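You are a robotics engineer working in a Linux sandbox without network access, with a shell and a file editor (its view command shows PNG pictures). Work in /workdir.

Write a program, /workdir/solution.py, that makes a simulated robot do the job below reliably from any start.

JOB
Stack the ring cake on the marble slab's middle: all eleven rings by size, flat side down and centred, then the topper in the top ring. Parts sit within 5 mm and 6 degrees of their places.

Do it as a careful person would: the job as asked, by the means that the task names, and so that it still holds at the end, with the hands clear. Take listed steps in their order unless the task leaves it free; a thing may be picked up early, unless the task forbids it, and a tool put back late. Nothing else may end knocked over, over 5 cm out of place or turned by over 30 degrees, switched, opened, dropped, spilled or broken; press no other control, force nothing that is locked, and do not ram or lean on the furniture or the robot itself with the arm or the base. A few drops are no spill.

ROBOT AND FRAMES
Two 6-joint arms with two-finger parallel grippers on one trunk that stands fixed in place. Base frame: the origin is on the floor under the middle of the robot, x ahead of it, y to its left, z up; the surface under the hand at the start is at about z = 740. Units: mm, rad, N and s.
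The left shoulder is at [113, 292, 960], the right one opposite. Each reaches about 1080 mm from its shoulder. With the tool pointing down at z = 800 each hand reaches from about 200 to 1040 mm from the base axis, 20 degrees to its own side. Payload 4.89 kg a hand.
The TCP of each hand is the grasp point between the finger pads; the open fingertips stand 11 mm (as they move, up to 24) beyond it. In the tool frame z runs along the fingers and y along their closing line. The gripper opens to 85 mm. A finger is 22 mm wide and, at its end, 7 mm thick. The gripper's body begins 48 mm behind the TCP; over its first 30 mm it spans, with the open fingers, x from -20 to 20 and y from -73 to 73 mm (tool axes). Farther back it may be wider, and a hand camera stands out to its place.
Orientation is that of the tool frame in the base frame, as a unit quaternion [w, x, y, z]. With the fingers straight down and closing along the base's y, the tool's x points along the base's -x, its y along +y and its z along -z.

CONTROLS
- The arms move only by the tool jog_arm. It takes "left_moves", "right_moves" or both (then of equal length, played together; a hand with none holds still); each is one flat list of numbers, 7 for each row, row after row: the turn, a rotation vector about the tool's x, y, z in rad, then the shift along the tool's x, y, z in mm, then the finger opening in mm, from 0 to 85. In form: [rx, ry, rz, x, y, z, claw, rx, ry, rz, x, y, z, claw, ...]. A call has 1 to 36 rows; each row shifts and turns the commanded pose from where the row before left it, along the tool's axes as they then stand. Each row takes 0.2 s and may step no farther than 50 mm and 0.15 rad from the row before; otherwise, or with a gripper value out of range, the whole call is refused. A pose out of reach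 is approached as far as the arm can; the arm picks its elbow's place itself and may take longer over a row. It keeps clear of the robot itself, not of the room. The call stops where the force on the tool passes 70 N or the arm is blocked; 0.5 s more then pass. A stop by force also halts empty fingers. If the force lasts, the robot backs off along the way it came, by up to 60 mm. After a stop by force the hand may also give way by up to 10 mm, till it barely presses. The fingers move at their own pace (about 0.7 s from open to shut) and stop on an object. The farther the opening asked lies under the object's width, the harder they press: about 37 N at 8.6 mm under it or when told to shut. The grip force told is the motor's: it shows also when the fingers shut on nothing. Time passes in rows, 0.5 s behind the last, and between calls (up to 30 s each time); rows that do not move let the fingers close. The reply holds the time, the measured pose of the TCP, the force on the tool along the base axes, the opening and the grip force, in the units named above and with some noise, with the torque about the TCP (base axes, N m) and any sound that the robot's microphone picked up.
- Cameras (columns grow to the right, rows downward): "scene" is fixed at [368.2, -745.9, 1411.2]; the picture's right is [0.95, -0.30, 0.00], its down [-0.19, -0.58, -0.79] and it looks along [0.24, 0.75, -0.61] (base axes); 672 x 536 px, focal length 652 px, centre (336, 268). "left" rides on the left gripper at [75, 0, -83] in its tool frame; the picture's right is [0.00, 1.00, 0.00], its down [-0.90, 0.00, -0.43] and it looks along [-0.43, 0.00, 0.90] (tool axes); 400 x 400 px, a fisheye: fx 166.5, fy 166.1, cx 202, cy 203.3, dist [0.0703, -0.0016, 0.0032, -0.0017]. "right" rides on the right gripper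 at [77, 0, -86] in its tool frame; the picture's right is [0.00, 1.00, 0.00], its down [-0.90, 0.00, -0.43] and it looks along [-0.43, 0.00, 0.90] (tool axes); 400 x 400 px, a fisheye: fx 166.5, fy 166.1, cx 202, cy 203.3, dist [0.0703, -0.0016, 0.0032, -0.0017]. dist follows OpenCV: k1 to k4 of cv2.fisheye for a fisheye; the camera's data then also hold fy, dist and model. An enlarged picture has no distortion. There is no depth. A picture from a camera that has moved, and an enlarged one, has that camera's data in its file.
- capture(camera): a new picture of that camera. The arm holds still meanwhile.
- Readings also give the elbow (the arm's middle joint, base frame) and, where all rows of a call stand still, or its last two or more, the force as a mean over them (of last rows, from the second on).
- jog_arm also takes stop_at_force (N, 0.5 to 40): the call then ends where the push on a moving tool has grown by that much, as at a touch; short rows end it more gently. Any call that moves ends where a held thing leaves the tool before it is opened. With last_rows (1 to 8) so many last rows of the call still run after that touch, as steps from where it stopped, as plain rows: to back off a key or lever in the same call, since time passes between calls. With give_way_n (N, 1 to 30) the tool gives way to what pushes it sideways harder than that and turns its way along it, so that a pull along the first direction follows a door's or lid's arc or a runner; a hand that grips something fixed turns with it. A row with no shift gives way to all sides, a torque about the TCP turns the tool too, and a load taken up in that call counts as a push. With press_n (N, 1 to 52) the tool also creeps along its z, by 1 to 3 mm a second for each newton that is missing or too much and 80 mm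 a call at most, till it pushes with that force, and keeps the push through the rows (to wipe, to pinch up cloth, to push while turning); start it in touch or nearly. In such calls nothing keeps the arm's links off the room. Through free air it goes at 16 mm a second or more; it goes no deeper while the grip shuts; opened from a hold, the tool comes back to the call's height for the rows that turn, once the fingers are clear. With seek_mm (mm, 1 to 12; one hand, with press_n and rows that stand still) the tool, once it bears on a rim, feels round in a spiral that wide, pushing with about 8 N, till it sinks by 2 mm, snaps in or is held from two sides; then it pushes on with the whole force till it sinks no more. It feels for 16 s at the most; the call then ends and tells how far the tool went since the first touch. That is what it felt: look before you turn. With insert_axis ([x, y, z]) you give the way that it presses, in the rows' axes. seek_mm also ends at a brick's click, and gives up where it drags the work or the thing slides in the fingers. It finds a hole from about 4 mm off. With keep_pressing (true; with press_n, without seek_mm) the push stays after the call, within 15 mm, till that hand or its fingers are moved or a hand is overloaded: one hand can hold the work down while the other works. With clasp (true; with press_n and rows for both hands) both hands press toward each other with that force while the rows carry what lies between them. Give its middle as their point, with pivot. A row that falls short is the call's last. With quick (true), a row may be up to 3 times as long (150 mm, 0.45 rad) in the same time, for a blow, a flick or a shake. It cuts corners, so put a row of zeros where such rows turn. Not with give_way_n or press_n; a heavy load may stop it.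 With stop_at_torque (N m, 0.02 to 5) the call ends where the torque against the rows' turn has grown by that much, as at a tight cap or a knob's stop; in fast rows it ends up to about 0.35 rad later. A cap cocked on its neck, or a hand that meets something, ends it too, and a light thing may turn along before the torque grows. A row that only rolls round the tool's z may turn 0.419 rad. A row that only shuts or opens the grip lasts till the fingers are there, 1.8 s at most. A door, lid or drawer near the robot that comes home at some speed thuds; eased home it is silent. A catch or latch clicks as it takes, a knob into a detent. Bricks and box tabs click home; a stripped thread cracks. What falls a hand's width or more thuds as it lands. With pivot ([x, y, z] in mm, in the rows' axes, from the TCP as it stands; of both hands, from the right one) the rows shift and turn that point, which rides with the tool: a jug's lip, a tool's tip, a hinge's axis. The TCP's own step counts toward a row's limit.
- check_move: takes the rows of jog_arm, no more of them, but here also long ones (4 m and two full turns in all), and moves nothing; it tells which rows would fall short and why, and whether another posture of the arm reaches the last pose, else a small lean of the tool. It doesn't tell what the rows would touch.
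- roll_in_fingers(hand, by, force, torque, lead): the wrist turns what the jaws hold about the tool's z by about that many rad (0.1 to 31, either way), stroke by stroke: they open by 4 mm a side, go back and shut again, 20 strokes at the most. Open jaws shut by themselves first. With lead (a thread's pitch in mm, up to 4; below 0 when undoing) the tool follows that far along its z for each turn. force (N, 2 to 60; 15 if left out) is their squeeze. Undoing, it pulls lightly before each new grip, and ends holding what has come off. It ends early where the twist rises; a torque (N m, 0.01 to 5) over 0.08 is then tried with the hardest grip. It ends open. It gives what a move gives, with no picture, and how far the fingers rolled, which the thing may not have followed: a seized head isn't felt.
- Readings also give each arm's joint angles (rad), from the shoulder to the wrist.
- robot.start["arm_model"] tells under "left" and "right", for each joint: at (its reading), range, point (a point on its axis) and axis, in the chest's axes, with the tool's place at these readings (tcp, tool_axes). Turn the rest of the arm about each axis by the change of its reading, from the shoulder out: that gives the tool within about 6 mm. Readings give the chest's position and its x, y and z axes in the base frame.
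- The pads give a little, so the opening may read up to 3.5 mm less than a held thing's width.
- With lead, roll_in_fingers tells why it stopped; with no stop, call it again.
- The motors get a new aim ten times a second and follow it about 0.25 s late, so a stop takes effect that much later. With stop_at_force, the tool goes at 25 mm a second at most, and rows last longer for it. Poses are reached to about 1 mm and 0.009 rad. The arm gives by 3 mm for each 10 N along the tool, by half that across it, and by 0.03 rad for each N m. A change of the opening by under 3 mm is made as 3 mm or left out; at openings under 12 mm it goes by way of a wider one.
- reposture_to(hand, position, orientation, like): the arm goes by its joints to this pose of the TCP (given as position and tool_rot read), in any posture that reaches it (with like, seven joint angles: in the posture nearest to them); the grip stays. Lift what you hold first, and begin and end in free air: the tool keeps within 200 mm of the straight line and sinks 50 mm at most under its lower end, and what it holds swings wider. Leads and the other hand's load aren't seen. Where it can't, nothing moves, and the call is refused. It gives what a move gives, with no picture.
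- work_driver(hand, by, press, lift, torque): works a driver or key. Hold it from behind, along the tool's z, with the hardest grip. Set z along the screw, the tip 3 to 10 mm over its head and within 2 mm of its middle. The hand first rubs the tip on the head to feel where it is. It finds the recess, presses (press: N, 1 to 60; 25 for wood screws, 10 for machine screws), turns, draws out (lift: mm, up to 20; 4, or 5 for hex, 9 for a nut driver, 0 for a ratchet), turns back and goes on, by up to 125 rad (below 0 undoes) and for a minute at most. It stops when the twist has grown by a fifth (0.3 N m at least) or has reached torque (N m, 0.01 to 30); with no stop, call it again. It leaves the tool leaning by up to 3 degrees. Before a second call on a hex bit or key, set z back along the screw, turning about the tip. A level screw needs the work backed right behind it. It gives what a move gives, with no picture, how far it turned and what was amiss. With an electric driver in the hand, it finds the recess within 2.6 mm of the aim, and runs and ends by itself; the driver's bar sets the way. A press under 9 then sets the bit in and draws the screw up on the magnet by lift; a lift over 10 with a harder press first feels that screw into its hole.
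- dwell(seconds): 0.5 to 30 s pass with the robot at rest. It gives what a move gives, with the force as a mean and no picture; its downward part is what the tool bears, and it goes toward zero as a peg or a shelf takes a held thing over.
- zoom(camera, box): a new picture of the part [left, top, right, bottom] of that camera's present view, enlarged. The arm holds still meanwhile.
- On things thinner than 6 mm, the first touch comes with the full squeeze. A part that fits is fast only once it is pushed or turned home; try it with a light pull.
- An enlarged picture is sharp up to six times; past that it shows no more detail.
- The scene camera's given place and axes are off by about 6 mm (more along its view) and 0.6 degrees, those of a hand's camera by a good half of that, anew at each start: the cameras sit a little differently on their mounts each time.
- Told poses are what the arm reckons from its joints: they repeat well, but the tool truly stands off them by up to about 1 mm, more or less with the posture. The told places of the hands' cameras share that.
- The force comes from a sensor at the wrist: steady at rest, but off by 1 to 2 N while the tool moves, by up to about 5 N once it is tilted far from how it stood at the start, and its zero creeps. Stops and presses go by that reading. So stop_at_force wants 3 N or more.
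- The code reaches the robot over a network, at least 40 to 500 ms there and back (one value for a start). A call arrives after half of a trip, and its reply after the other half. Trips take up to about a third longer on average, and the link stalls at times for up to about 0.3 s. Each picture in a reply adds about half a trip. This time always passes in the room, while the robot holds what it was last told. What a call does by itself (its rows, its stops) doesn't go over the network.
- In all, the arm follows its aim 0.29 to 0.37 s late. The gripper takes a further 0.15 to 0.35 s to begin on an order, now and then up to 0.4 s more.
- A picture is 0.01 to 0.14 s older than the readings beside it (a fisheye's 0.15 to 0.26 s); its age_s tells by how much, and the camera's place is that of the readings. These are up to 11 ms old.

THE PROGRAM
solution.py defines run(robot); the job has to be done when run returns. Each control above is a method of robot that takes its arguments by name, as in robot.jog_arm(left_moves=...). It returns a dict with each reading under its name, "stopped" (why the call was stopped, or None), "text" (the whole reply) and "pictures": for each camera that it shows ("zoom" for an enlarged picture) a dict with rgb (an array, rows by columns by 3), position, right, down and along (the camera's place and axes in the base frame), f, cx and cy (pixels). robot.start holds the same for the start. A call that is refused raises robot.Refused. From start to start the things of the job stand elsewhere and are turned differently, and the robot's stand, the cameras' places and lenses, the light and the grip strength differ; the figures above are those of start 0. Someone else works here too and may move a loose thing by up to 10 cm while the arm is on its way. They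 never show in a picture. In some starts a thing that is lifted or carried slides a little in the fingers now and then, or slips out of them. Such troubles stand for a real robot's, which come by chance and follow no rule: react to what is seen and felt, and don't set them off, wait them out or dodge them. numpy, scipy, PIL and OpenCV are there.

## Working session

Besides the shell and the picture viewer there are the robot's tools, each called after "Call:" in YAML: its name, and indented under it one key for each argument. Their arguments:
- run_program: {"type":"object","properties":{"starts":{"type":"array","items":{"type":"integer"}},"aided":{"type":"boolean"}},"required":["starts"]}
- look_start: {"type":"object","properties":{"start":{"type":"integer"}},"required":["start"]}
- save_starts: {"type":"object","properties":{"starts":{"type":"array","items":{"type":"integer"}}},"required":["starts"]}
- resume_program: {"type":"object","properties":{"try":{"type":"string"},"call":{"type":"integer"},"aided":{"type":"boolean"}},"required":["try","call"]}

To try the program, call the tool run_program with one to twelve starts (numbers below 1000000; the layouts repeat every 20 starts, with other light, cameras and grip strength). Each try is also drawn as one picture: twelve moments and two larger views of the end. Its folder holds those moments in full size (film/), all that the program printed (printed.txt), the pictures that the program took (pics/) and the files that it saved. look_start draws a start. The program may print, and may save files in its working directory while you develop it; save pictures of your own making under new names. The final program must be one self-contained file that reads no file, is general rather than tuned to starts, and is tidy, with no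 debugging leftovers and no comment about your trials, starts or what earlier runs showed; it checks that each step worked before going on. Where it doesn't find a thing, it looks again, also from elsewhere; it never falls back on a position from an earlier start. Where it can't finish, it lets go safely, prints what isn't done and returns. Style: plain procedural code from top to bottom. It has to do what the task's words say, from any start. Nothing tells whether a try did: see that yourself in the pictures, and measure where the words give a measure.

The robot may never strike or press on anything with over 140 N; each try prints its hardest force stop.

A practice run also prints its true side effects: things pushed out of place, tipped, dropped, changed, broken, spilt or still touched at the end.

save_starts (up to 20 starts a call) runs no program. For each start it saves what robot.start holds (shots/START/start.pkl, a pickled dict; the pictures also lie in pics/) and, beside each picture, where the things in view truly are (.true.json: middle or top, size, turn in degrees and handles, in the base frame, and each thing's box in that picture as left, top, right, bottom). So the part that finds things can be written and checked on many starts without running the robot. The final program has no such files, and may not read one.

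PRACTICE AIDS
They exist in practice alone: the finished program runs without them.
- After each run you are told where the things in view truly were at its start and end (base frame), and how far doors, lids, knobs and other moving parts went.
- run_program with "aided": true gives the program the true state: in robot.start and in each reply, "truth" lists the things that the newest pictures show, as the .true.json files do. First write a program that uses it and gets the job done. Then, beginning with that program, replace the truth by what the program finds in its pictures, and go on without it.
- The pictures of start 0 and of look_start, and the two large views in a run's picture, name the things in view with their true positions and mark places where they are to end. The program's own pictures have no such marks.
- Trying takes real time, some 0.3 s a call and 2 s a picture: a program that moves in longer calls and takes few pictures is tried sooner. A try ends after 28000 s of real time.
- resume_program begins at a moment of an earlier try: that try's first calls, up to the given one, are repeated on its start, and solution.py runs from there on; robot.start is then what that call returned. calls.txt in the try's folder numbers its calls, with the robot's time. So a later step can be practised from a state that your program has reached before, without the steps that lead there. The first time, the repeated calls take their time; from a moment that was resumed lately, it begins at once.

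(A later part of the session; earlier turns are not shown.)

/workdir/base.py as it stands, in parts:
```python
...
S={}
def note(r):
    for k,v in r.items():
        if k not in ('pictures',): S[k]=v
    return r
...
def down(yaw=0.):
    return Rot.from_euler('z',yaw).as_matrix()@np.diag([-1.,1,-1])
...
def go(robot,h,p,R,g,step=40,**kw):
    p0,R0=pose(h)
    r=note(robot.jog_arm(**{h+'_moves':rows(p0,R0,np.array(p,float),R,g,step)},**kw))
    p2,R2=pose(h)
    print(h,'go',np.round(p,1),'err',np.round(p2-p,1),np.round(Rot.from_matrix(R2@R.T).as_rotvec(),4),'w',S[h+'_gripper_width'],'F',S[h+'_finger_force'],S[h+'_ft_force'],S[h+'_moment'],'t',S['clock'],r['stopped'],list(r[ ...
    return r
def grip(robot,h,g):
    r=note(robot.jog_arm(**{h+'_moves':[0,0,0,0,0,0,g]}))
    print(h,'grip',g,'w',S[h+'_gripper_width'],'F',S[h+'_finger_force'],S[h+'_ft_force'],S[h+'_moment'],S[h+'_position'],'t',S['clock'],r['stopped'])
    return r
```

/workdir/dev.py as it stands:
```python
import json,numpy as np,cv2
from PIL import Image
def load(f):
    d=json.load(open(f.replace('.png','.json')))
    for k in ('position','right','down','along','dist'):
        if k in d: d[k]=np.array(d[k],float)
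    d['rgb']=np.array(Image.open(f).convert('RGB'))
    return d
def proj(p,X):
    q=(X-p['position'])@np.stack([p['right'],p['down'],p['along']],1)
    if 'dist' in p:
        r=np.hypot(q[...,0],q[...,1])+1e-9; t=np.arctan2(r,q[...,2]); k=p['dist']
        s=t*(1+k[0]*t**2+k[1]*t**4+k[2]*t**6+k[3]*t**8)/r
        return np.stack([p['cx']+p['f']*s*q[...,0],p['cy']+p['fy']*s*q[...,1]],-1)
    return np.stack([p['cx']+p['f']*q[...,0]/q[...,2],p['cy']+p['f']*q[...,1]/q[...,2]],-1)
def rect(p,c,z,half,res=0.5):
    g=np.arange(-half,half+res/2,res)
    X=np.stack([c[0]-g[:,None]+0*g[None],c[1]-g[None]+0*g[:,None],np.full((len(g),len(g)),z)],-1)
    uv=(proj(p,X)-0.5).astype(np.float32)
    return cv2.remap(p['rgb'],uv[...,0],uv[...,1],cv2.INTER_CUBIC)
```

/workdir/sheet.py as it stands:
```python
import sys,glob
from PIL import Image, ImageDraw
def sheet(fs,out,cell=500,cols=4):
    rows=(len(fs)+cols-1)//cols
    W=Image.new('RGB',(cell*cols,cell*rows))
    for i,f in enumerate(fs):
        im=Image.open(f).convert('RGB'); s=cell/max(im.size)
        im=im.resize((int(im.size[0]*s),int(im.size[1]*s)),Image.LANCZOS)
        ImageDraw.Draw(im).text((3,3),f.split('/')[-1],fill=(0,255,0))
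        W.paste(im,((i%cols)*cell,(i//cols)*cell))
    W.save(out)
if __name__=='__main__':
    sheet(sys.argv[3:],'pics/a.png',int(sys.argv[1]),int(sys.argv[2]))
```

View /workdir/pics/a.png

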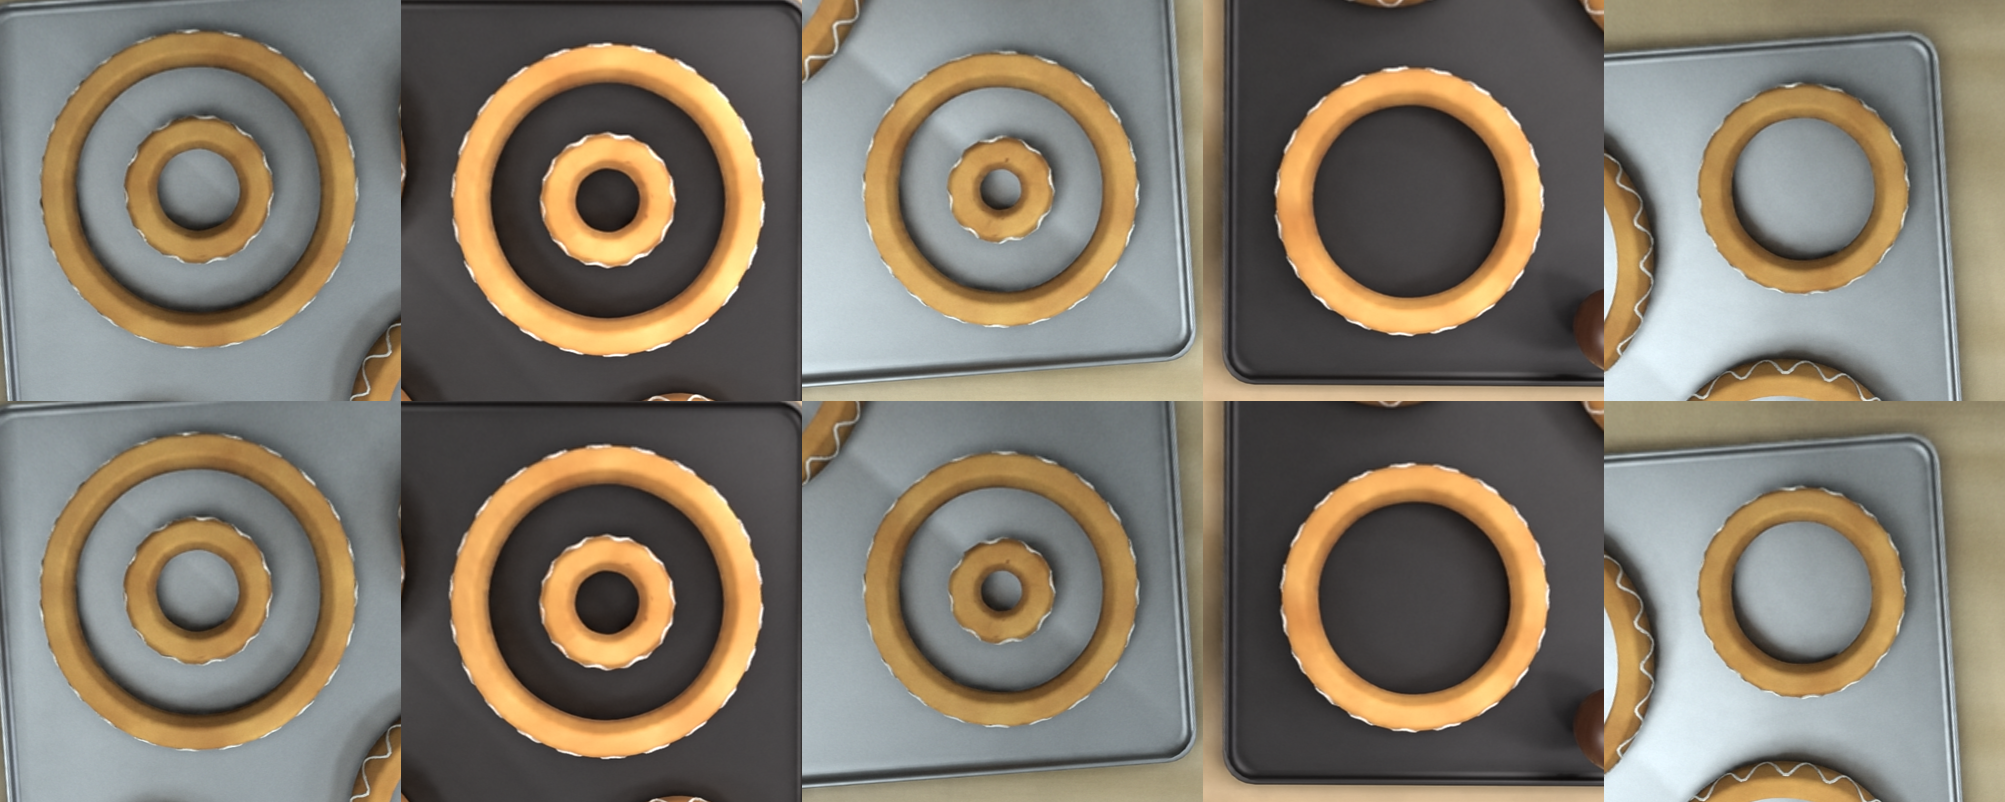

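```bash
cd /workdir; cat > t2.py <<'EOF'
from dev import *
ims=[]
for f,c,z in [('078_zoom',(570,-131),760),('078_zoom',(714,-121),760),('078_zoom',(697,-267),760),('079_zoom',(566,294),760),('008_right',(570,-131),803),('011_right',(570,-131),803),('068_left',(566,294),803),('071_left',(566,294),803)]:
    p=load(f'runs/004_start0/pics/{f}.png')
    im=rect(p,c,z,90,0.4); ims.append(im)
    for r in (20,30,40,50,60,70): cv2.circle(im,(225,225),int(r/0.4),(0,255,0),1)
Image.fromarray(np.vstack([np.hstack(ims[:4]),np.hstack(ims[4:])])).save('pics/a.png')
EOF
python3 t2.py
```

```text
(no output)
```

View /workdir/pics/a.png

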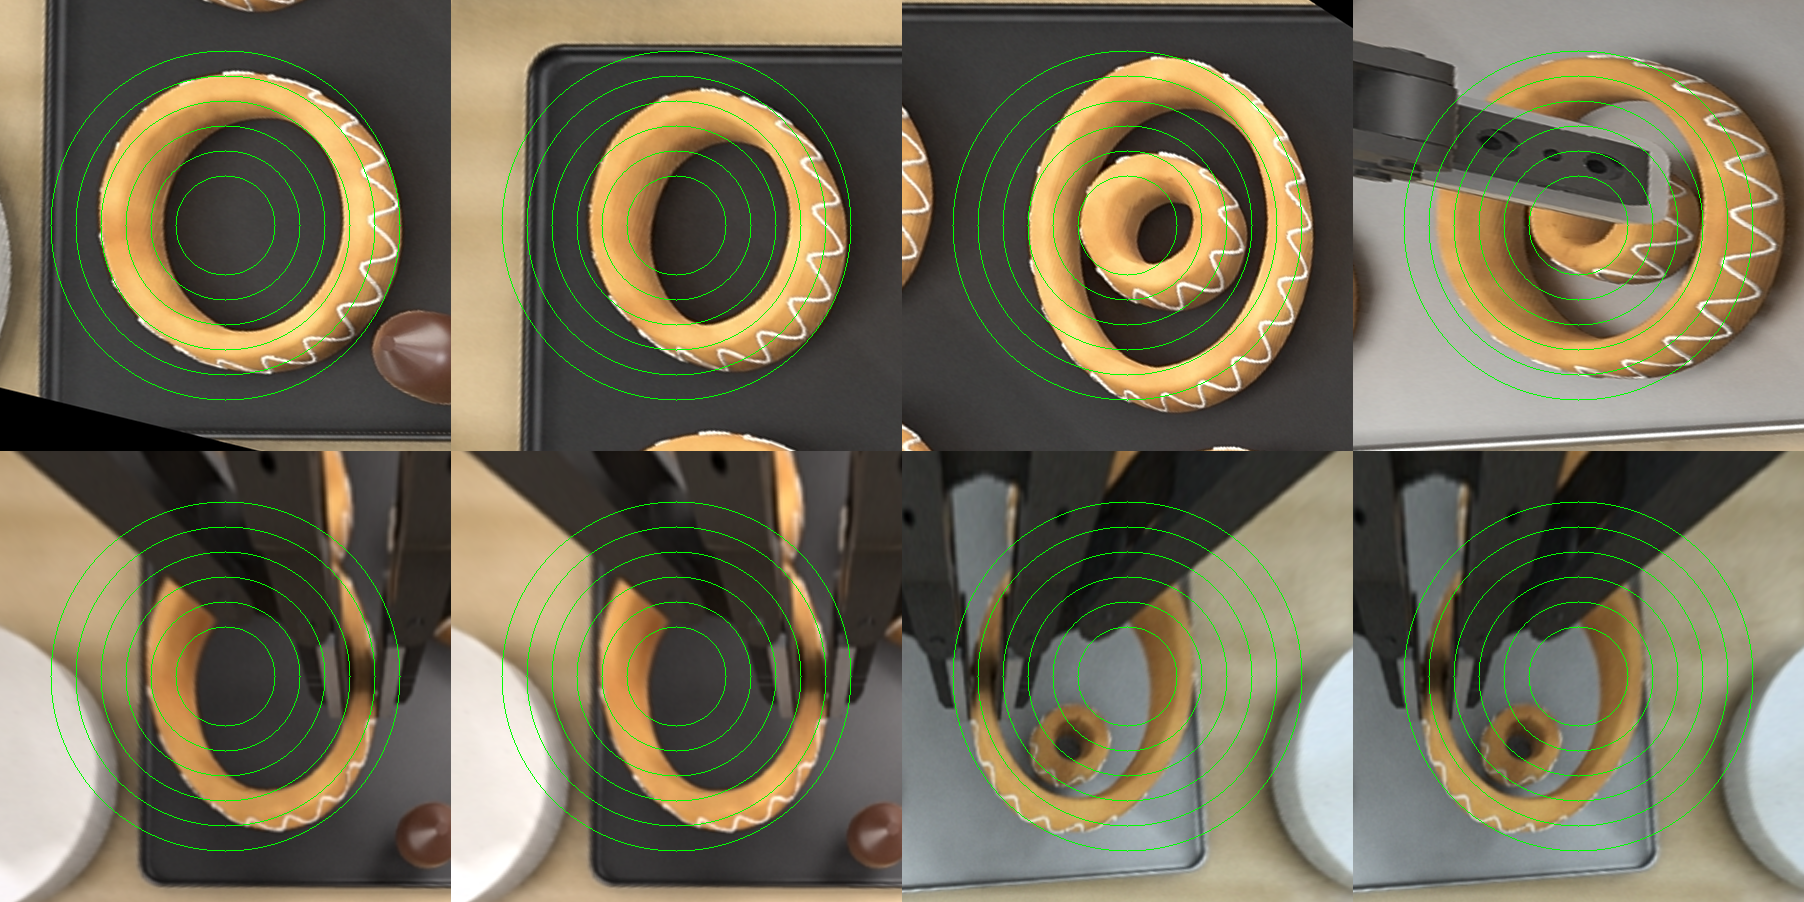

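```bash
cd /workdir; cat base.py > solution.py; cat >> solution.py <<'EOF'
def tr(r,d): return [(t['centre'],t['tilt']) for t in r['truth'] if t['size'][0]==d]
def ext(g): return np.interp(g,[0,16,30,40,50,60,70,85],[24.2,24.1,23.3,22.2,20.7,18.6,16.0,10.6])
Z=np.array([0,0,1.])
def where(robot,h,d):
    r=robot.capture(camera=h); return np.array(tr(r,d)[0][0][:2]+[0.])
def lean(robot,h,d,side,gam,g):
    print('=====',d,gam,g)
    c=where(robot,h,d)
    gam=np.radians(gam); u=np.array([0,side,0.])
    R=Rot.from_rotvec(np.cross(Z,u)*gam).as_matrix()@down()
    def P(gg,clear=0.7): return c+u*(d/2-0.8-7.5*np.cos(gam))+Z*(744+clear+(gg/2+7)*np.sin(gam))-R[:,2]*ext(gg)
    go(robot,h,P(26)+Z*50,R,26)
    go(robot,h,P(26)+Z*4,R,26)
    go(robot,h,P(21),R,21,step=2)
    go(robot,h,P(17),R,21,step=2)
    grip(robot,h,g)
    grip(robot,h,g)
    p=P(17)
    go(robot,h,p+Z*35,R,g,step=7)
    r=note(robot.dwell(seconds=5)); 
    r=robot.capture(camera=h); print('>>>',d,g,tr(r,d),S[h+'_mean force'],S[h+'_gripper_width'],S[h+'_finger_force'])
    for i in range(2):
        r=go(robot,h,p+Z*1,R,g,step=7)
        if not r['stopped']: break
    grip(robot,h,26)
    go(robot,h,p+Z*70,R,26)
def spread(robot,h,d,off,g0,g,clear=1.0,pitch=0):
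    print('===== spread',d,off,g0,g,pitch)
    c=where(robot,h,d)
    p=c+[off,0,744+clear+ext(g0)]
    go(robot,h,[p[0],p[1],830],down(),g0)
    go(robot,h,p+Z*4,down(),g0)
    go(robot,h,p,down(),g0,step=2)
    p=c+[off,0,744+clear+ext(g)]
    grip(robot,h,g)
    go(robot,h,p,down(),g,step=2)
    go(robot,h,p+Z*30,down(),g,step=7)
    r=note(robot.dwell(seconds=3)); 
    r=robot.capture(camera=h); print('>>>',d,g,tr(r,d),S[h+'_mean force'],S[h+'_gripper_width'],S[h+'_finger_force'])
    go(robot,h,p+Z*3,down(),g,step=7)
    grip(robot,h,g0)
    go(robot,h,[p[0],p[1],840],down(),g0)
def run(robot):
    note(robot.start)
    lean(robot,'left',150,1,10,13.5)
    lean(robot,'left',150,1,20,13.5)
    lean(robot,'left',150,1,30,13.5)
    lean(robot,'right',140,-1,15,13.5)
    lean(robot,'right',140,-1,25,13.5)
    spread(robot,'right',120,0,66,75)
    spread(robot,'right',120,0,66,78)
    spread(robot,'left',130,0,76,85)
    spread(robot,'right',140,14,76,85)
    spread(robot,'left',150,25,78,85)
    go(robot,'right',[520,-330,1080],down(1.2),60)
    cam=robot.start['pictures']['scene']
    p=np.array([520,-330,1080.])
    v=cam['position']-p
    el=np.arctan2(v[2],np.hypot(v[0],v[1])); az=np.arctan2(v[1],v[0])
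    R=down(az+np.pi)@Rot.from_euler('y',el).as_matrix()
    if abs(R[:,2]@v)>1: R=down(az+np.pi)@Rot.from_euler('y',-el).as_matrix()
    go(robot,'right',p,R,60)
    q=p+R[:,2]*0-cam['position']
    u=cam['cx']+cam['f']*(q@cam['right'])/(q@cam['along']);w=cam['cy']+cam['f']*(q@cam['down'])/(q@cam['along'])
    r=robot.zoom(camera='scene',box=[u-80,w-64,u+80,w+64])
EOF
```

```text
(no output)
```

Call:
run_program:
  starts: [0]
  aided: true

```text
start 0: the program ran to its end; ended at 214 s after 132 calls; force stops 0; side effects: pressed on window with the arm or base; picture: runs/007_start0/film.png
truly, at the start (base frame, mm): marble cake slab middle [552.0, 62.0, 749.0], turned -91.0 degrees; cake ring middle [680.0, 432.0, 752.0], turned 94.0 degrees; cake ring middle [698.0, -271.0, 752.0], turned 130.0 degrees; cake ring middle [565.0, 294.0, 752.0], turned 174.0 degrees; cake ring middle [568.0, -131.0, 752.0], turned -150.0 degrees; cake ring middle [714.0, -121.0, 752.0], turned -110.0 degrees; cake ring middle [714.0, 284.0, 752.0], turned -66.0 degrees; cake ring middle [563.0, -305.0, 752.0], turned -30.0 degrees; cake ring middle [533.0, 453.0, 752.0], turned 14.0 degrees; cake ring middle [680.0, 432.0, 752.0], turned 54.0 degrees; cake ring middle [698.0, -271.0, 752.0], turned 90.0 degrees; cake ring middle [565.0, 294.0, 752.0], turned 134.0 degrees; chocolate topper middle [513.0, -221.0, 765.0], turned 90.0 degrees; grey baking sheet middle [626.0, 369.0, 744.0], turned -86.0 degrees; black baking sheet middle [638.0, -205.0, 744.0], turned -90.0 degrees; ring cake leaflet middle [917.0, 95.0, 873.0], turned -89.0 degrees
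truly, at the end (base frame, mm): marble cake slab middle [552.0, 62.0, 749.0], turned -91.0 degrees; cake ring middle [685.0, 432.0, 752.0], turned 95.0 degrees; cake ring middle [703.0, -272.0, 752.0], turned 131.0 degrees; cake ring middle [564.0, 294.0, 751.0], turned 173.0 degrees; cake ring middle [569.0, -130.0, 751.0], turned -146.0 degrees; cake ring middle [714.0, -121.0, 752.0], turned -110.0 degrees; cake ring middle [714.0, 284.0, 752.0], turned -66.0 degrees; cake ring middle [563.0, -305.0, 752.0], turned -30.0 degrees; cake ring middle [533.0, 452.0, 752.0], turned 14.0 degrees; cake ring middle [680.0, 432.0, 752.0], turned 54.0 degrees; cake ring middle [698.0, -271.0, 752.0], turned 90.0 degrees; cake ring middle [565.0, 294.0, 752.0], turned 134.0 degrees; chocolate topper middle [513.0, -221.0, 765.0], turned 90.0 degrees; grey baking sheet middle [626.0, 369.0, 744.0], turned -86.0 degrees; black baking sheet middle [638.0, -205.0, 744.0], turned -90.0 degrees; ring cake leaflet middle [917.0, 95.0, 873.0], turned -89.0 degrees
right go [ 714.  -272.   758.8] err [ 0.2  0.1 -0.3] [-0.004 -0.004 -0.002] w 76.7 F 0.4 [-0.7, -0.2, 3.1] [0.03, 0.03, 0.02] t 178.5 None []
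right grip 85 w 85.1 F 0.0 [0.0, -0.6, 1.0] [0.06, 0.03, 0.02] [714.1, -272.0, 758.6] t 179.7 None
right go [ 714.  -272.   755.6] err [-0.2  0.2  2.2] [0.008 0.    0.006] w 85.7 F 0.1 [0.9, -0.6, 5.1] [0.04, 0.01, -0.03] t 180.9 None []
right go [ 714.  -272.   785.6] err [-0.4  0.3 -1.9] [-0.002  0.002 -0.004] w 85.1 F 0.1 [0.3, -0.4, 0.3] [0.06, 0.02, 0.01] t 182.5 None []
>>> 140 85 [([703.0, -271.0, 752.0], 0)] [0.41, -0.21, 0.28] 85.1 0.0
right go [ 714.  -272.   758.6] err [ 0.  -0.8  2.2] [-0.002  0.002 -0.004] w 85.7 F 0.5 [-0.9, -0.1, 5.5] [0.07, 0.0, 0.04] t 188.0 None []
right grip 76 w 76.4 F 0.1 [0.5, -0.1, 0.7] [0.03, 0.04, 0.03] [714.0, -272.8, 758.9] t 190.0 None
right go [ 714. -272.  840.] err [-0.2  0.2 -0.3] [-0.002 -0.002  0.006] w 76.4 F 0.1 [0.3, 0.0, 0.2] [-0.02, 0.04, 0.02] t 191.4 None []
===== spread 150 25 78 85 0
left go [705. 432. 830.] err [ 0.2 -0.4 -0.5] [ 0.    -0.002 -0.002] w 78.4 F 0.1 [-0.1, 0.0, 0.4] [-0.02, -0.01, -0.02] t 193.6 None []
left go [705.  432.  762.1] err [-0.3 -0.3  0.9] [-0.002  0.    -0.002] w 78.4 F 0.0 [0.1, -0.3, 0.3] [0.02, 0.0, -0.01] t 194.8 None []
left go [705.  432.  758.1] err [0.1 0.1 1.4] [ 0.    -0.004 -0.002] w 78.4 F 0.0 [-1.6, -0.6, 5.2] [0.01, -0.01, -0.02] t 196.2 None []
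left grip 85 w 85.1 F 0.0 [-0.2, -0.3, 0.7] [-0.01, -0.01, 0.0] [705.1, 432.1, 759.5] t 198.0 None
left go [705.  432.  755.6] err [0.2 0.3 0. ] [0.004 0.004 0.008] w 85.7 F 0.5 [-1.9, 0.4, 5.4] [-0.06, -0.05, -0.01] t 199.2 None []
left go [705.  432.  785.6] err [-0.1  0.  -2. ] [ 0.    -0.002  0.   ] w 85.1 F 0.0 [-0.1, -0.5, -0.1] [0.05, -0.01, -0.02] t 201.0 None []
>>> 150 85 [([685.0, 432.0, 752.0], 0)] [-0.06, -0.35, 0.11] 85.1 0.1
left go [705.  432.  758.6] err [ 0.  -0.7  0.8] [ 0.    -0.004  0.   ] w 85.1 F 0.1 [-0.6, 0.4, 0.8] [-0.03, -0.07, 0.0] t 206.5 None []
left grip 78 w 78.4 F 0.0 [-0.4, 0.2, 0.6] [-0.03, -0.04, 0.0] [704.9, 431.4, 759.4] t 207.9 None
left go [705. 432. 840.] err [ 0.  -0.2  0. ] [0.002 0.002 0.   ] w 78.4 F 0.0 [0.3, -0.3, 0.2] [0.02, 0.06, -0.02] t 209.3 None []
right go [ 520 -330 1080] err [-0.3 -0.2  0.2] [ 0.0028 -0.0005 -0.0018] w 60.5 F 0.1 [0.3, -0.1, 0.3] [0.06, 0.02, 0.01] t 211.9 None []
right go [ 520. -330. 1080.] err [ 0.7  0.1 -0.5] [-0.0011  0.0036  0.0045] w 60.5 F 0.2 [0.9, -1.0, 1.5] [0.25, 0.09, -0.08] t 213.7 None []
```

```bash
cd /workdir; grep -E "===|>>>|grip|stopped" runs/007_start0/printed.txt | cut -c1-150 ; sed -n '/===== spread 120 0 66 75/,/===== spread 140/p' runs/007_start0/printed.txt | cut -c1-130;  python3 sheet.py 600 3 $(ls runs/007_start0/pics/*zoom.png | tail -n 1) runs/007_start0/film/0[1-2]*
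```

```text
===== 150 10 13.5
left go [680.  502.9 775.3] err [ 0.5 -0.1 12.9] [-0.0037  0.0025  0.0058] w 26.0 F 0.2 [-0.8, -0.2, -0.2] [0.04, -0.1, 0.03] t 3.2 stopped in row 2 (
left go [680.  502.9 771.2] err [ 4.2 -8.2 24.4] [ 0.0063 -0.0178  0.0036] w 20.7 F 0.0 [-0.8, 0.3, -0.7] [-0.07, -0.07, 0.01] t 6.3 stopped in row 8 
left go [680.  503.  771.1] err [  5.6 -10.7  20.6] [ 0.0083 -0.0205 -0.0042] w 20.7 F 0.1 [-0.7, 0.7, -0.8] [-0.13, -0.09, -0.01] t 10.6 stopped in r
left grip 13.5 w 14.0 F 0.1 [-0.8, 0.3, -0.4] [-0.06, -0.11, -0.01] [685.5, 491.8, 792.2] t 12.0 None
left grip 13.5 w 14.0 F 0.0 [-0.8, 0.4, -0.5] [-0.08, -0.11, -0.01] [685.5, 491.8, 792.2] t 13.0 None
>>> 150 13.5 [([680.0, 432.0, 752.0], 0)] [-0.82, -0.43, -0.47] 14.0 0.0
left go [680.  503.  772.1] err [ 5.  -0.8 15.2] [ 0.0084 -0.0165 -0.0046] w 14.0 F 0.1 [-3.4, -1.5, 1.9] [0.15, -0.32, 0.05] t 22.2 stopped in row 5 
left go [680.  503.  772.1] err [ 9.1 -7.8 22.6] [ 0.0124 -0.0244 -0.0039] w 14.0 F 0.1 [-0.8, 0.1, -1.2] [-0.05, -0.1, 0.0] t 24.3 stopped in row 3 (
left grip 26 w 26.0 F 0.0 [-0.7, 0.3, -0.9] [-0.08, -0.06, -0.02] [689.2, 494.9, 794.8] t 25.9 None
===== 150 20 13.5
left go [680.  507.2 777.7] err [ 0.6  0.4 24.5] [-0.0006  0.0003  0.002 ] w 26.0 F 0.1 [-1.0, 0.3, -0.7] [-0.08, -0.08, 0.04] t 29.8 stopped in row 2
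left go [680.  507.3 773.1] err [ 4.6  3.9 41. ] [ 0.0096 -0.0138  0.0024] w 20.7 F 0.2 [-1.1, 0.4, -1.5] [-0.11, -0.09, 0.06] t 32.5 stopped in row 7
left go [680.  507.4 772.6] err [ 6.7  5.  41.8] [ 0.0135 -0.0233  0.0061] w 20.7 F 0.1 [-1.2, 0.4, -1.1] [-0.12, -0.1, 0.05] t 36.4 stopped in row 13
left grip 13.5 w 14.0 F 0.0 [-1.2, 0.5, -1.1] [-0.13, -0.1, 0.05] [686.6, 512.4, 814.2] t 37.8 None
left grip 13.5 w 14.0 F 0.0 [-1.2, 0.3, -1.5] [-0.11, -0.1, 0.05] [686.6, 512.4, 814.2] t 38.8 None
>>> 150 13.5 [([680.0, 432.0, 752.0], 0)] [-1.17, 0.38, -0.9] 14.0 0.1
left go [680.  507.4 773.6] err [ 4.8  3.5 29.5] [ 0.0115 -0.0188 -0.0028] w 14.0 F 0.1 [-1.3, 0.5, -1.4] [-0.13, -0.14, 0.05] t 47.3 stopped in row 4
left go [680.  507.4 773.6] err [ 7.9  5.6 30.4] [ 0.0214 -0.031  -0.0027] w 14.0 F 0.0 [-1.3, 0.1, -1.1] [-0.07, -0.13, 0.04] t 48.5 stopped in row 4
left grip 26 w 26.0 F 0.0 [-1.3, -0.1, -1.2] [-0.04, -0.14, 0.05] [688.1, 513.9, 803.4] t 49.9 None
===== 150 30 13.5
left go [680.  511.5 825.1] err [ -7.1 -16.   11.6] [0.1166 0.0025 0.0014] w 26.0 F 0.2 [-1.7, 0.3, -1.2] [-0.11, -0.15, 0.11] t 53.3 stopped in row 2
left go [680.  511.5 779.1] err [ -5.  -12.5  38.3] [ 0.0719  0.0077 -0.0021] w 26.0 F 0.0 [-1.6, 0.5, -1.1] [-0.13, -0.12, 0.1] t 54.4 stopped in row
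left go [680.  511.6 774.1] err [-10.4 -21.7  38.2] [ 0.0657 -0.0026 -0.0097] w 20.7 F 0.1 [-1.5, 0.5, -1.8] [-0.17, -0.12, 0.08] t 57.2 stopped in ro
left go [680.  511.7 773.3] err [ -2.5 -14.7  37.8] [ 0.0535 -0.0147 -0.0085] w 20.7 F 0.0 [-2.1, 0.8, -2.8] [-0.27, -0.2, 0.1] t 60.5 stopped in row 
left grip 13.5 w 14.0 F 0.1 [-1.6, -0.2, -1.0] [-0.02, -0.13, 0.08] [677.1, 496.9, 811.4] t 61.8 None
left grip 13.5 w 14.0 F 0.1 [-1.8, 0.0, -1.0] [-0.04, -0.15, 0.09] [677.1, 496.9, 811.4] t 62.8 None
left go [680.  511.7 808.3] err [-11.7 -25.    1.7] [ 0.0409 -0.0099 -0.0139] w 14.0 F 0.0 [-2.0, -0.1, -1.2] [-0.05, -0.18, 0.14] t 64.8 stopped in r
>>> 150 13.5 [([680.0, 432.0, 752.0], 0)] [-1.74, 0.18, -1.46] 14.0 0.1
left go [680.  511.7 774.3] err [ -5.3 -16.9  44.5] [ 0.0409 -0.0226 -0.0147] w 14.0 F 0.1 [-2.3, 0.1, -1.1] [-0.08, -0.22, 0.13] t 73.1 stopped in ro
left go [680.  511.7 774.3] err [-10.8 -22.8  35.1] [ 0.0366 -0.0221 -0.0127] w 14.0 F 0.2 [-1.5, 0.1, -1.1] [-0.06, -0.12, 0.07] t 75.3 stopped in ro
left grip 26 w 26.0 F 0.0 [-1.5, 0.3, -1.2] [-0.1, -0.12, 0.07] [669.2, 488.8, 809.4] t 76.7 None
left go [680.  511.7 843.3] err [-19.2 -25.2 -22.5] [ 0.0079  0.0004 -0.0063] w 26.0 F 0.0 [-1.6, 0.2, -1.8] [-0.14, -0.11, 0.09] t 78.6 stopped in ro
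===== 140 15 13.5
right grip 13.5 w 15.7 F 7.3 [-0.3, 0.4, 0.6] [-0.01, -0.04, 0.03] [698.0, -339.3, 771.4] t 86.6 None
right grip 13.5 w 14.3 F 5.0 [-0.1, 0.5, 0.8] [-0.06, 0.0, 0.01] [698.1, -339.3, 771.4] t 87.6 None
>>> 140 13.5 [([699.0, -273.0, 769.0], 15)] [0.26, 0.05, -0.76] 14.0 3.3
right go [ 698.  -339.2  772.9] err [-0.2  0.8 11.7] [ 0.0011 -0.0003  0.002 ] w 13.2 F 0.2 [-0.2, 0.4, 0.4] [-0.06, -0.06, -0.01] t 96.8 stopped in r
right grip 26 w 26.0 F 0.1 [0.0, 0.2, 0.3] [-0.04, -0.04, 0.02] [698.1, -339.8, 775.9] t 99.8 None
===== 140 25 13.5
right grip 13.5 w 15.1 F 4.1 [-0.3, 0.5, 0.6] [-0.04, -0.05, -0.01] [698.4, -344.8, 772.9] t 107.3 None
right grip 13.5 w 14.3 F 1.9 [-0.4, 0.3, 0.6] [-0.07, -0.08, -0.03] [698.4, -344.8, 772.9] t 109.2 None
right go [ 699.  -344.6  808. ] err [  0.2  -0.4 -18.8] [ 0.0051 -0.0015 -0.0024] w 13.7 F 0.1 [-0.3, 0.1, 0.1] [0.02, -0.11, -0.03] t 110.3 stopped i
>>> 140 13.5 [([700.0, -272.0, 752.0], 0)] [-0.21, 0.25, -0.07] 13.7 0.1
right grip 26 w 26.0 F 0.1 [-0.2, 0.1, 0.6] [-0.04, -0.07, 0.0] [699.3, -344.8, 775.6] t 119.4 None
===== spread 120 0 66 75 0
right grip 75 w 75.3 F 0.0 [0.1, -0.4, 1.8] [0.07, -0.03, 0.01] [568.1, -131.0, 763.0] t 126.8 None
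>>> 120 75 [([567.0, -130.0, 752.0], 0)] [0.24, 0.09, 0.04] 74.8 0.2
right grip 66 w 66.4 F 0.2 [0.5, 0.1, 2.0] [-0.01, 0.05, -0.03] [568.6, -131.3, 763.5] t 137.2 None
===== spread 120 0 66 78 0
right grip 78 w 78.7 F 0.0 [0.1, -0.1, 2.8] [0.04, -0.02, 0.01] [567.6, -130.6, 763.0] t 143.6 None
>>> 120 78 [([569.0, -131.0, 752.0], 0)] [0.16, -0.03, -0.01] 78.4 0.2
right grip 66 w 64.7 F 0.6 [-0.6, -0.8, 3.5] [0.12, 0.0, 0.05] [568.1, -130.8, 761.5] t 153.7 None
===== spread 130 0 76 85 0
left grip 85 w 85.1 F 0.0 [-0.3, 0.0, 0.7] [-0.03, -0.07, -0.02] [565.6, 293.9, 760.7] t 162.2 None
>>> 130 85 [([564.0, 294.0, 752.0], 0)] [0.06, -0.25, 0.3] 85.1 0.0
left grip 76 w 75.3 F 0.1 [-0.6, 0.3, 3.4] [-0.04, -0.07, 0.0] [564.9, 294.4, 759.8] t 172.2 None
===== spread 140 14 76 85 0
right grip 85 w 85.1 F 0.0 [0.0, -0.6, 1.0] [0.06, 0.03, 0.02] [714.1, -272.0, 758.6] t 179.7 None
>>> 140 85 [([703.0, -271.0, 752.0], 0)] [0.41, -0.21, 0.28] 85.1 0.0
right grip 76 w 76.4 F 0.1 [0.5, -0.1, 0.7] [0.03, 0.04, 0.03] [714.0, -272.8, 758.9] t 190.0 None
===== spread 150 25 78 85 0
left grip 85 w 85.1 F 0.0 [-0.2, -0.3, 0.7] [-0.01, -0.01, 0.0] [705.1, 432.1, 759.5] t 198.0 None
>>> 150 85 [([685.0, 432.0, 752.0], 0)] [-0.06, -0.35, 0.11] 85.1 0.1
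left grip 78 w 78.4 F 0.0 [-0.4, 0.2, 0.6] [-0.03, -0.04, 0.0] [704.9, 431.4, 759.4] t 207.9 None
===== spread 120 0 66 75 0
right go [ 568. -131.  830.] err [0.5 0.9 0.3] [ 0.002 -0.006 -0.004] w 66.1 F 0.0 [0.2, -0.4, 0.5] [0.07, 0.0, 0.01] t 123.0 None
right go [ 568. -131.  766.] err [-0.1 -0.2 -0. ] [-0.002  0.008  0.006] w 66.1 F 0.0 [0.5, -0.2, 0.9] [0.04, 0.08, 0.02] t 124.2 
right go [ 568. -131.  762.] err [ 0.3 -0.1  2. ] [ 0.004 -0.006 -0.004] w 65.5 F 0.0 [0.3, 0.0, 3.1] [0.04, 0.05, -0.01] t 125.4 
right grip 75 w 75.3 F 0.0 [0.1, -0.4, 1.8] [0.07, -0.03, 0.01] [568.1, -131.0, 763.0] t 126.8 None
right go [ 568.  -131.   759.2] err [ 0.2 -0.7  1.8] [ 0.     0.002 -0.004] w 75.6 F 0.0 [-0.1, 0.0, 5.7] [0.02, -0.01, -0.02] t 1
right go [ 568.  -131.   789.2] err [-0.6  0.3 -3.3] [0.    0.004 0.004] w 74.8 F 0.1 [0.2, -0.2, -0.1] [0.02, 0.01, -0.01] t 129.
>>> 120 75 [([567.0, -130.0, 752.0], 0)] [0.24, 0.09, 0.04] 74.8 0.2
right go [ 568.  -131.   762.2] err [0.4 0.  3.1] [-0.002 -0.004  0.006] w 75.3 F 1.6 [-3.4, -1.3, 11.7] [0.05, 0.11, 0.03] t 135.
right grip 66 w 66.4 F 0.2 [0.5, 0.1, 2.0] [-0.01, 0.05, -0.03] [568.6, -131.3, 763.5] t 137.2 None
right go [ 568. -131.  840.] err [-0.7 -0.1 -0.8] [-0.002 -0.002 -0.004] w 66.4 F 0.0 [0.6, -0.3, 0.2] [0.07, 0.06, -0.01] t 138.4
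===== spread 120 0 66 78 0
right go [ 568. -131.  830.] err [0.7 0.3 0.5] [-0.002 -0.002 -0.004] w 66.4 F 0.1 [0.1, 0.0, 0.9] [0.0, -0.01, 0.01] t 139.7 None
right go [ 568. -131.  766.] err [-0.4 -0.1 -0.4] [0.002 0.008 0.006] w 66.4 F 0.0 [0.4, -0.1, 0.8] [0.03, 0.05, 0.02] t 140.9 Non
right go [ 568. -131.  762.] err [-0.3  0.3  1.3] [ 0.    -0.002 -0.004] w 66.4 F 0.0 [0.6, -0.1, 3.1] [-0.02, 0.07, 0.0] t 142.2 
right grip 78 w 78.7 F 0.0 [0.1, -0.1, 2.8] [0.04, -0.02, 0.01] [567.6, -130.6, 763.0] t 143.6 None
right go [ 568.  -131.   758.1] err [0.8 0.3 1.9] [ 0.    -0.004 -0.004] w 79.5 F 0.2 [0.3, 0.2, 5.7] [-0.03, -0.03, 0.03] t 145.0
right go [ 568.  -131.   788.1] err [-0.1 -0.7 -2.9] [0.002 0.006 0.006] w 78.4 F 0.1 [0.2, 0.0, 0.2] [0.01, 0.02, 0.01] t 146.8 N
>>> 120 78 [([569.0, -131.0, 752.0], 0)] [0.16, -0.03, -0.01] 78.4 0.2
right go [ 568.  -131.   761.1] err [-0.1  0.4  2.6] [-0.002 -0.002 -0.004] w 79.2 F 1.3 [-1.3, 0.1, 6.9] [0.01, 0.07, 0.03] t 152
right grip 66 w 64.7 F 0.6 [-0.6, -0.8, 3.5] [0.12, 0.0, 0.05] [568.1, -130.8, 761.5] t 153.7 None
right go [ 568. -131.  840.] err [-0.6  0.4  0. ] [-0.002 -0.002  0.006] w 64.7 F 0.0 [0.4, 0.0, 0.2] [0.0, 0.06, -0.01] t 154.9 N
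===== spread 130 0 76 85 0
left go [565. 294. 830.] err [-0.2  0.1 -0.3] [0. 0. 0.] w 76.4 F 0.0 [-0.3, 0.2, 0.2] [-0.03, -0.03, -0.04] t 157.8 None []
left go [565.  294.  762.8] err [-0.1  0.   0.3] [0.    0.002 0.   ] w 75.9 F 0.1 [-0.3, -0.3, 0.3] [0.02, -0.06, -0.01] t 159.0 N
left go [565.  294.  758.8] err [ 0.6 -0.1  1.7] [ 0.    -0.002  0.   ] w 76.4 F 0.1 [-1.3, 0.0, 5.0] [0.01, -0.06, 0.0] t 160.3 N
left grip 85 w 85.1 F 0.0 [-0.3, 0.0, 0.7] [-0.03, -0.07, -0.02] [565.6, 293.9, 760.7] t 162.2 None
left go [565.  294.  755.6] err [-0.1 -0.3  0.2] [ 0.    -0.004  0.002] w 86.5 F 0.5 [0.6, -0.3, 5.7] [0.03, -0.02, 0.03] t 163.5 
left go [565.  294.  785.6] err [-0.8  0.2 -1.9] [ 0.    -0.002  0.   ] w 85.1 F 0.0 [-0.1, -0.4, 0.6] [0.05, -0.01, -0.02] t 165.
>>> 130 85 [([564.0, 294.0, 752.0], 0)] [0.06, -0.25, 0.3] 85.1 0.0
left go [565.  294.  758.6] err [-0.2  0.   3.4] [ 0.    -0.002  0.002] w 85.7 F 0.0 [-3.2, 0.1, 9.3] [0.02, 0.04, 0.01] t 170.8 N
left grip 76 w 75.3 F 0.1 [-0.6, 0.3, 3.4] [-0.04, -0.07, 0.0] [564.9, 294.4, 759.8] t 172.2 None
left go [565. 294. 840.] err [-0.1 -0.1 -0.9] [ 0.008 -0.002  0.   ] w 75.3 F 0.1 [0.0, 0.1, 0.2] [-0.03, -0.01, -0.02] t 173.6 No
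===== spread 140 14 76 85 0
```

View /workdir/pics/a.png

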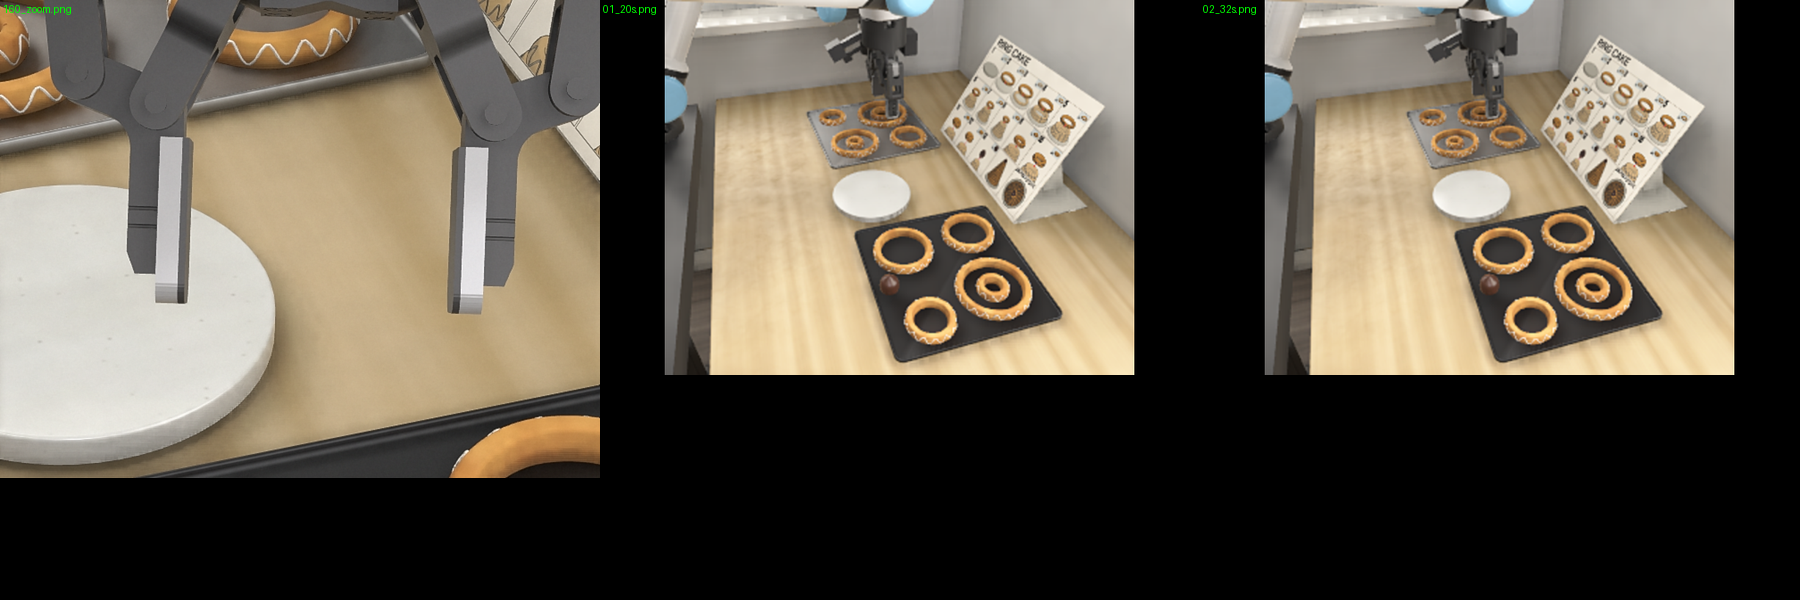

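```bash
cd /workdir; cat >> base.py <<'EOF'
def tr(r,d): return [(t['centre'],t['tilt']) for t in r['truth'] if t['size'][0]==d]
def ext(g): return np.interp(g,[0,16,30,40,50,60,70,85],[24.2,24.1,23.3,22.2,20.7,18.6,16.0,10.6])
Z=np.array([0,0,1.])
def start_at(robot,d): return np.array(tr(robot.start,d)[0][0][:2]+[0.])
def topview(robot,h,c):
    go(robot,h,[c[0]+76,c[1],880],down(),30)
    robot.zoom(camera=h,box=[202-75,129-75,202+75,129+75])
EOF
cat base.py > solution.py; cat >> solution.py <<'EOF'
def pinch(robot,h,d,side,g,clear=0.7,pitch=0,lift=True):
    print('=====',h,d,g,clear,pitch)
    c=start_at(robot,d); ph=np.radians(pitch)
    R=down()@Rot.from_euler('y',ph).as_matrix()
    p=c+[0,side*(d/2-8.3),744+clear+11*abs(np.sin(ph))]-R[:,2]*24.1
    go(robot,h,p+Z*50,R,28)
    go(robot,h,p+Z*4,R,28)
    go(robot,h,p,R,20,step=2)
    grip(robot,h,g)
    grip(robot,h,g)
    grip(robot,h,g)
    if lift:
        go(robot,h,p+Z*25,R,g,step=5)
        r=note(robot.dwell(seconds=10)); 
        r=robot.capture(camera=h); print('>>>',d,g,tr(r,d),S[h+'_mean force'],S[h+'_gripper_width'],S[h+'_finger_force'])
        for i in range(2):
            r=go(robot,h,p+Z*1,R,g,step=7)
            if not r['stopped']: break
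    grip(robot,h,28)
    go(robot,h,p+Z*70,R,28)
def run(robot):
    note(robot.start)
    for cl in (0.7,4,7,10,12.5):
        pinch(robot,'right',110,-1,14,cl,lift=False)
    for h,d,g,pitch in [('left',150,12,0),('right',140,12,0),('left',130,13,40),('right',120,13,40),('left',150,11,0),('right',140,11,0),('left',130,12,0),('right',120,12,0)]:
        pinch(robot,h,d,-1,g,pitch=pitch)
        topview(robot,h,start_at(robot,d))
EOF
```

```text
(no output)
```

Call:
run_program:
  starts: [0]
  aided: true

```text
start 0: the program ran to its end; ended at 270 s after 154 calls; force stops 0; side effects: cake ring4 broken; picture: runs/008_start0/film.png
truly, at the start (base frame, mm): marble cake slab middle [552.0, 62.0, 749.0], turned -91.0 degrees; cake ring middle [680.0, 432.0, 752.0], turned 94.0 degrees; cake ring middle [698.0, -271.0, 752.0], turned 130.0 degrees; cake ring middle [565.0, 294.0, 752.0], turned 174.0 degrees; cake ring middle [568.0, -131.0, 752.0], turned -150.0 degrees; cake ring middle [714.0, -121.0, 752.0], turned -110.0 degrees; cake ring middle [714.0, 284.0, 752.0], turned -66.0 degrees; cake ring middle [563.0, -305.0, 752.0], turned -30.0 degrees; cake ring middle [533.0, 453.0, 752.0], turned 14.0 degrees; cake ring middle [680.0, 432.0, 752.0], turned 54.0 degrees; cake ring middle [698.0, -271.0, 752.0], turned 90.0 degrees; cake ring middle [565.0, 294.0, 752.0], turned 134.0 degrees; chocolate topper middle [513.0, -221.0, 765.0], turned 90.0 degrees; grey baking sheet middle [626.0, 369.0, 744.0], turned -86.0 degrees; black baking sheet middle [638.0, -205.0, 744.0], turned -90.0 degrees; ring cake leaflet middle [917.0, 95.0, 873.0], turned -89.0 degrees
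truly, at the end (base frame, mm): marble cake slab middle [552.0, 62.0, 749.0], turned -91.0 degrees; cake ring middle [680.0, 432.0, 752.0], turned 95.0 degrees; cake ring middle [698.0, -271.0, 752.0], turned 130.0 degrees; cake ring middle [563.0, 293.0, 752.0], turned 174.0 degrees; cake ring middle [569.0, -130.0, 752.0], turned -153.0 degrees; cake ring middle [715.0, -121.0, 752.0], turned -111.0 degrees; cake ring middle [714.0, 284.0, 752.0], turned -66.0 degrees; cake ring middle [563.0, -305.0, 752.0], turned -30.0 degrees; cake ring middle [533.0, 453.0, 752.0], turned 14.0 degrees; cake ring middle [680.0, 427.0, 752.0], turned 53.0 degrees; cake ring middle [698.0, -271.0, 752.0], turned 90.0 degrees; cake ring middle [565.0, 290.0, 752.0], turned 133.0 degrees; chocolate topper middle [513.0, -221.0, 765.0], turned 90.0 degrees; grey baking sheet middle [626.0, 369.0, 744.0], turned -86.0 degrees; black baking sheet middle [638.0, -205.0, 744.0], turned -90.0 degrees; ring cake leaflet middle [917.0, 95.0, 873.0], turned -89.0 degrees
 4.4 [-0.2, -0.5, 0.5] [0.09, -0.03, -0.02] [565.1, 236.9, 769.5] t 223.2 None
left go [565.  237.3 793.8] err [-0.3  0.6 -0.3] [ 0.     0.004 -0.002] w 12.9 F 4.1 [-0.3, -0.3, -0.3] [-0.01, -0.05, -0.04] t 225.0 None []
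>>> 130 12 [([563.0, 293.0, 763.0], 12)] [-0.17, -0.25, -0.26] 13.2 4.3
left go [565.  237.3 769.8] err [-0.4 -0.3  0.1] [ 0.    -0.002  0.   ] w 13.2 F 3.2 [-0.4, 0.1, 1.6] [-0.06, 0.06, 0.0] t 237.4 None []
left grip 28 w 28.0 F 0.1 [0.2, 0.2, -0.1] [-0.03, 0.03, -0.02] [564.7, 237.0, 769.8] t 238.8 None
left go [565.  237.3 838.8] err [ 0.   0.3 -0.1] [-0.002 -0.004  0.   ] w 28.0 F 0.1 [0.2, 0.1, -0.4] [-0.02, 0.04, -0.01] t 240.0 None []
left go [641. 294. 880.] err [0.7 0.3 0. ] [-0.006  0.002 -0.002] w 30.8 F 0.1 [-0.4, 0.0, -0.1] [-0.01, -0.07, 0.0] t 241.4 None []
===== right 120 12 0.7 0
right go [ 568.  -182.7  818.8] err [ 0.  -0.4  0.4] [-0.006  0.     0.   ] w 27.7 F 0.0 [0.6, -0.3, 0.6] [0.06, 0.09, 0.01] t 243.6 None []
right go [ 568.  -182.7  772.8] err [ 0.6 -0.2 -0.2] [0.004 0.    0.   ] w 27.7 F 0.0 [0.5, -0.5, 0.6] [0.08, 0.05, 0.01] t 244.8 None []
right go [ 568.  -182.7  768.8] err [-0.7 -0.1 -0.1] [0.004 0.    0.   ] w 19.6 F 0.4 [0.4, -0.6, 0.7] [0.07, 0.01, 0.02] t 246.0 None []
right grip 12 w 13.7 F 7.9 [0.3, -0.6, 0.6] [0.09, 0.03, 0.02] [567.3, -182.8, 768.6] t 248.1 None
right grip 12 w 13.7 F 6.5 [0.3, -0.5, 0.8] [0.08, 0.03, 0.02] [567.3, -182.8, 768.6] t 249.1 None
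right grip 12 w 13.2 F 5.8 [0.6, -0.5, 0.8] [0.05, 0.06, 0.02] [567.3, -182.8, 768.6] t 250.0 None
right go [ 568.  -182.7  793.8] err [0.2 0.6 0.3] [0.004 0.    0.   ] w 11.2 F 0.0 [0.1, -0.6, 0.1] [0.11, -0.02, 0.02] t 252.0 None []
>>> 120 12 [([570.0, -132.0, 752.0], 0)] [0.13, -0.54, 0.06] 11.2 0.0
right go [ 568.  -182.7  769.8] err [ 0.6  0.3 20.4] [-0.006  0.002  0.   ] w 11.2 F 0.0 [0.7, -0.6, 0.4] [0.09, 0.07, 0.03] t 263.7 stopped in row 1 (right hand): the held thing left the tool; the commanded pose is now the measured one []
right go [ 568.  -182.7  769.8] err [0.  0.7 5.6] [ 0.002 -0.006 -0.002] w 13.2 F 6.8 [-1.3, -1.6, 14.3] [0.04, -0.04, 0.01] t 265.0 None []
right grip 28 w 28.0 F 0.1 [0.4, -0.6, 1.0] [0.09, 0.04, 0.03] [568.0, -181.9, 775.2] t 266.8 None
right go [ 568.  -182.7  838.8] err [ 0.1 -0.8 -5.1] [-0.004  0.002 -0.002] w 28.0 F 0.1 [0.4, -0.4, 0.2] [0.06, 0.04, 0.0] t 268.0 None []
right go [ 644. -131.  880.] err [-0.5  1.  -0.3] [0.002 0.004 0.006] w 30.8 F 0.0 [0.5, -0.9, 0.5] [0.16, 0.06, 0.0] t 269.4 None []
```

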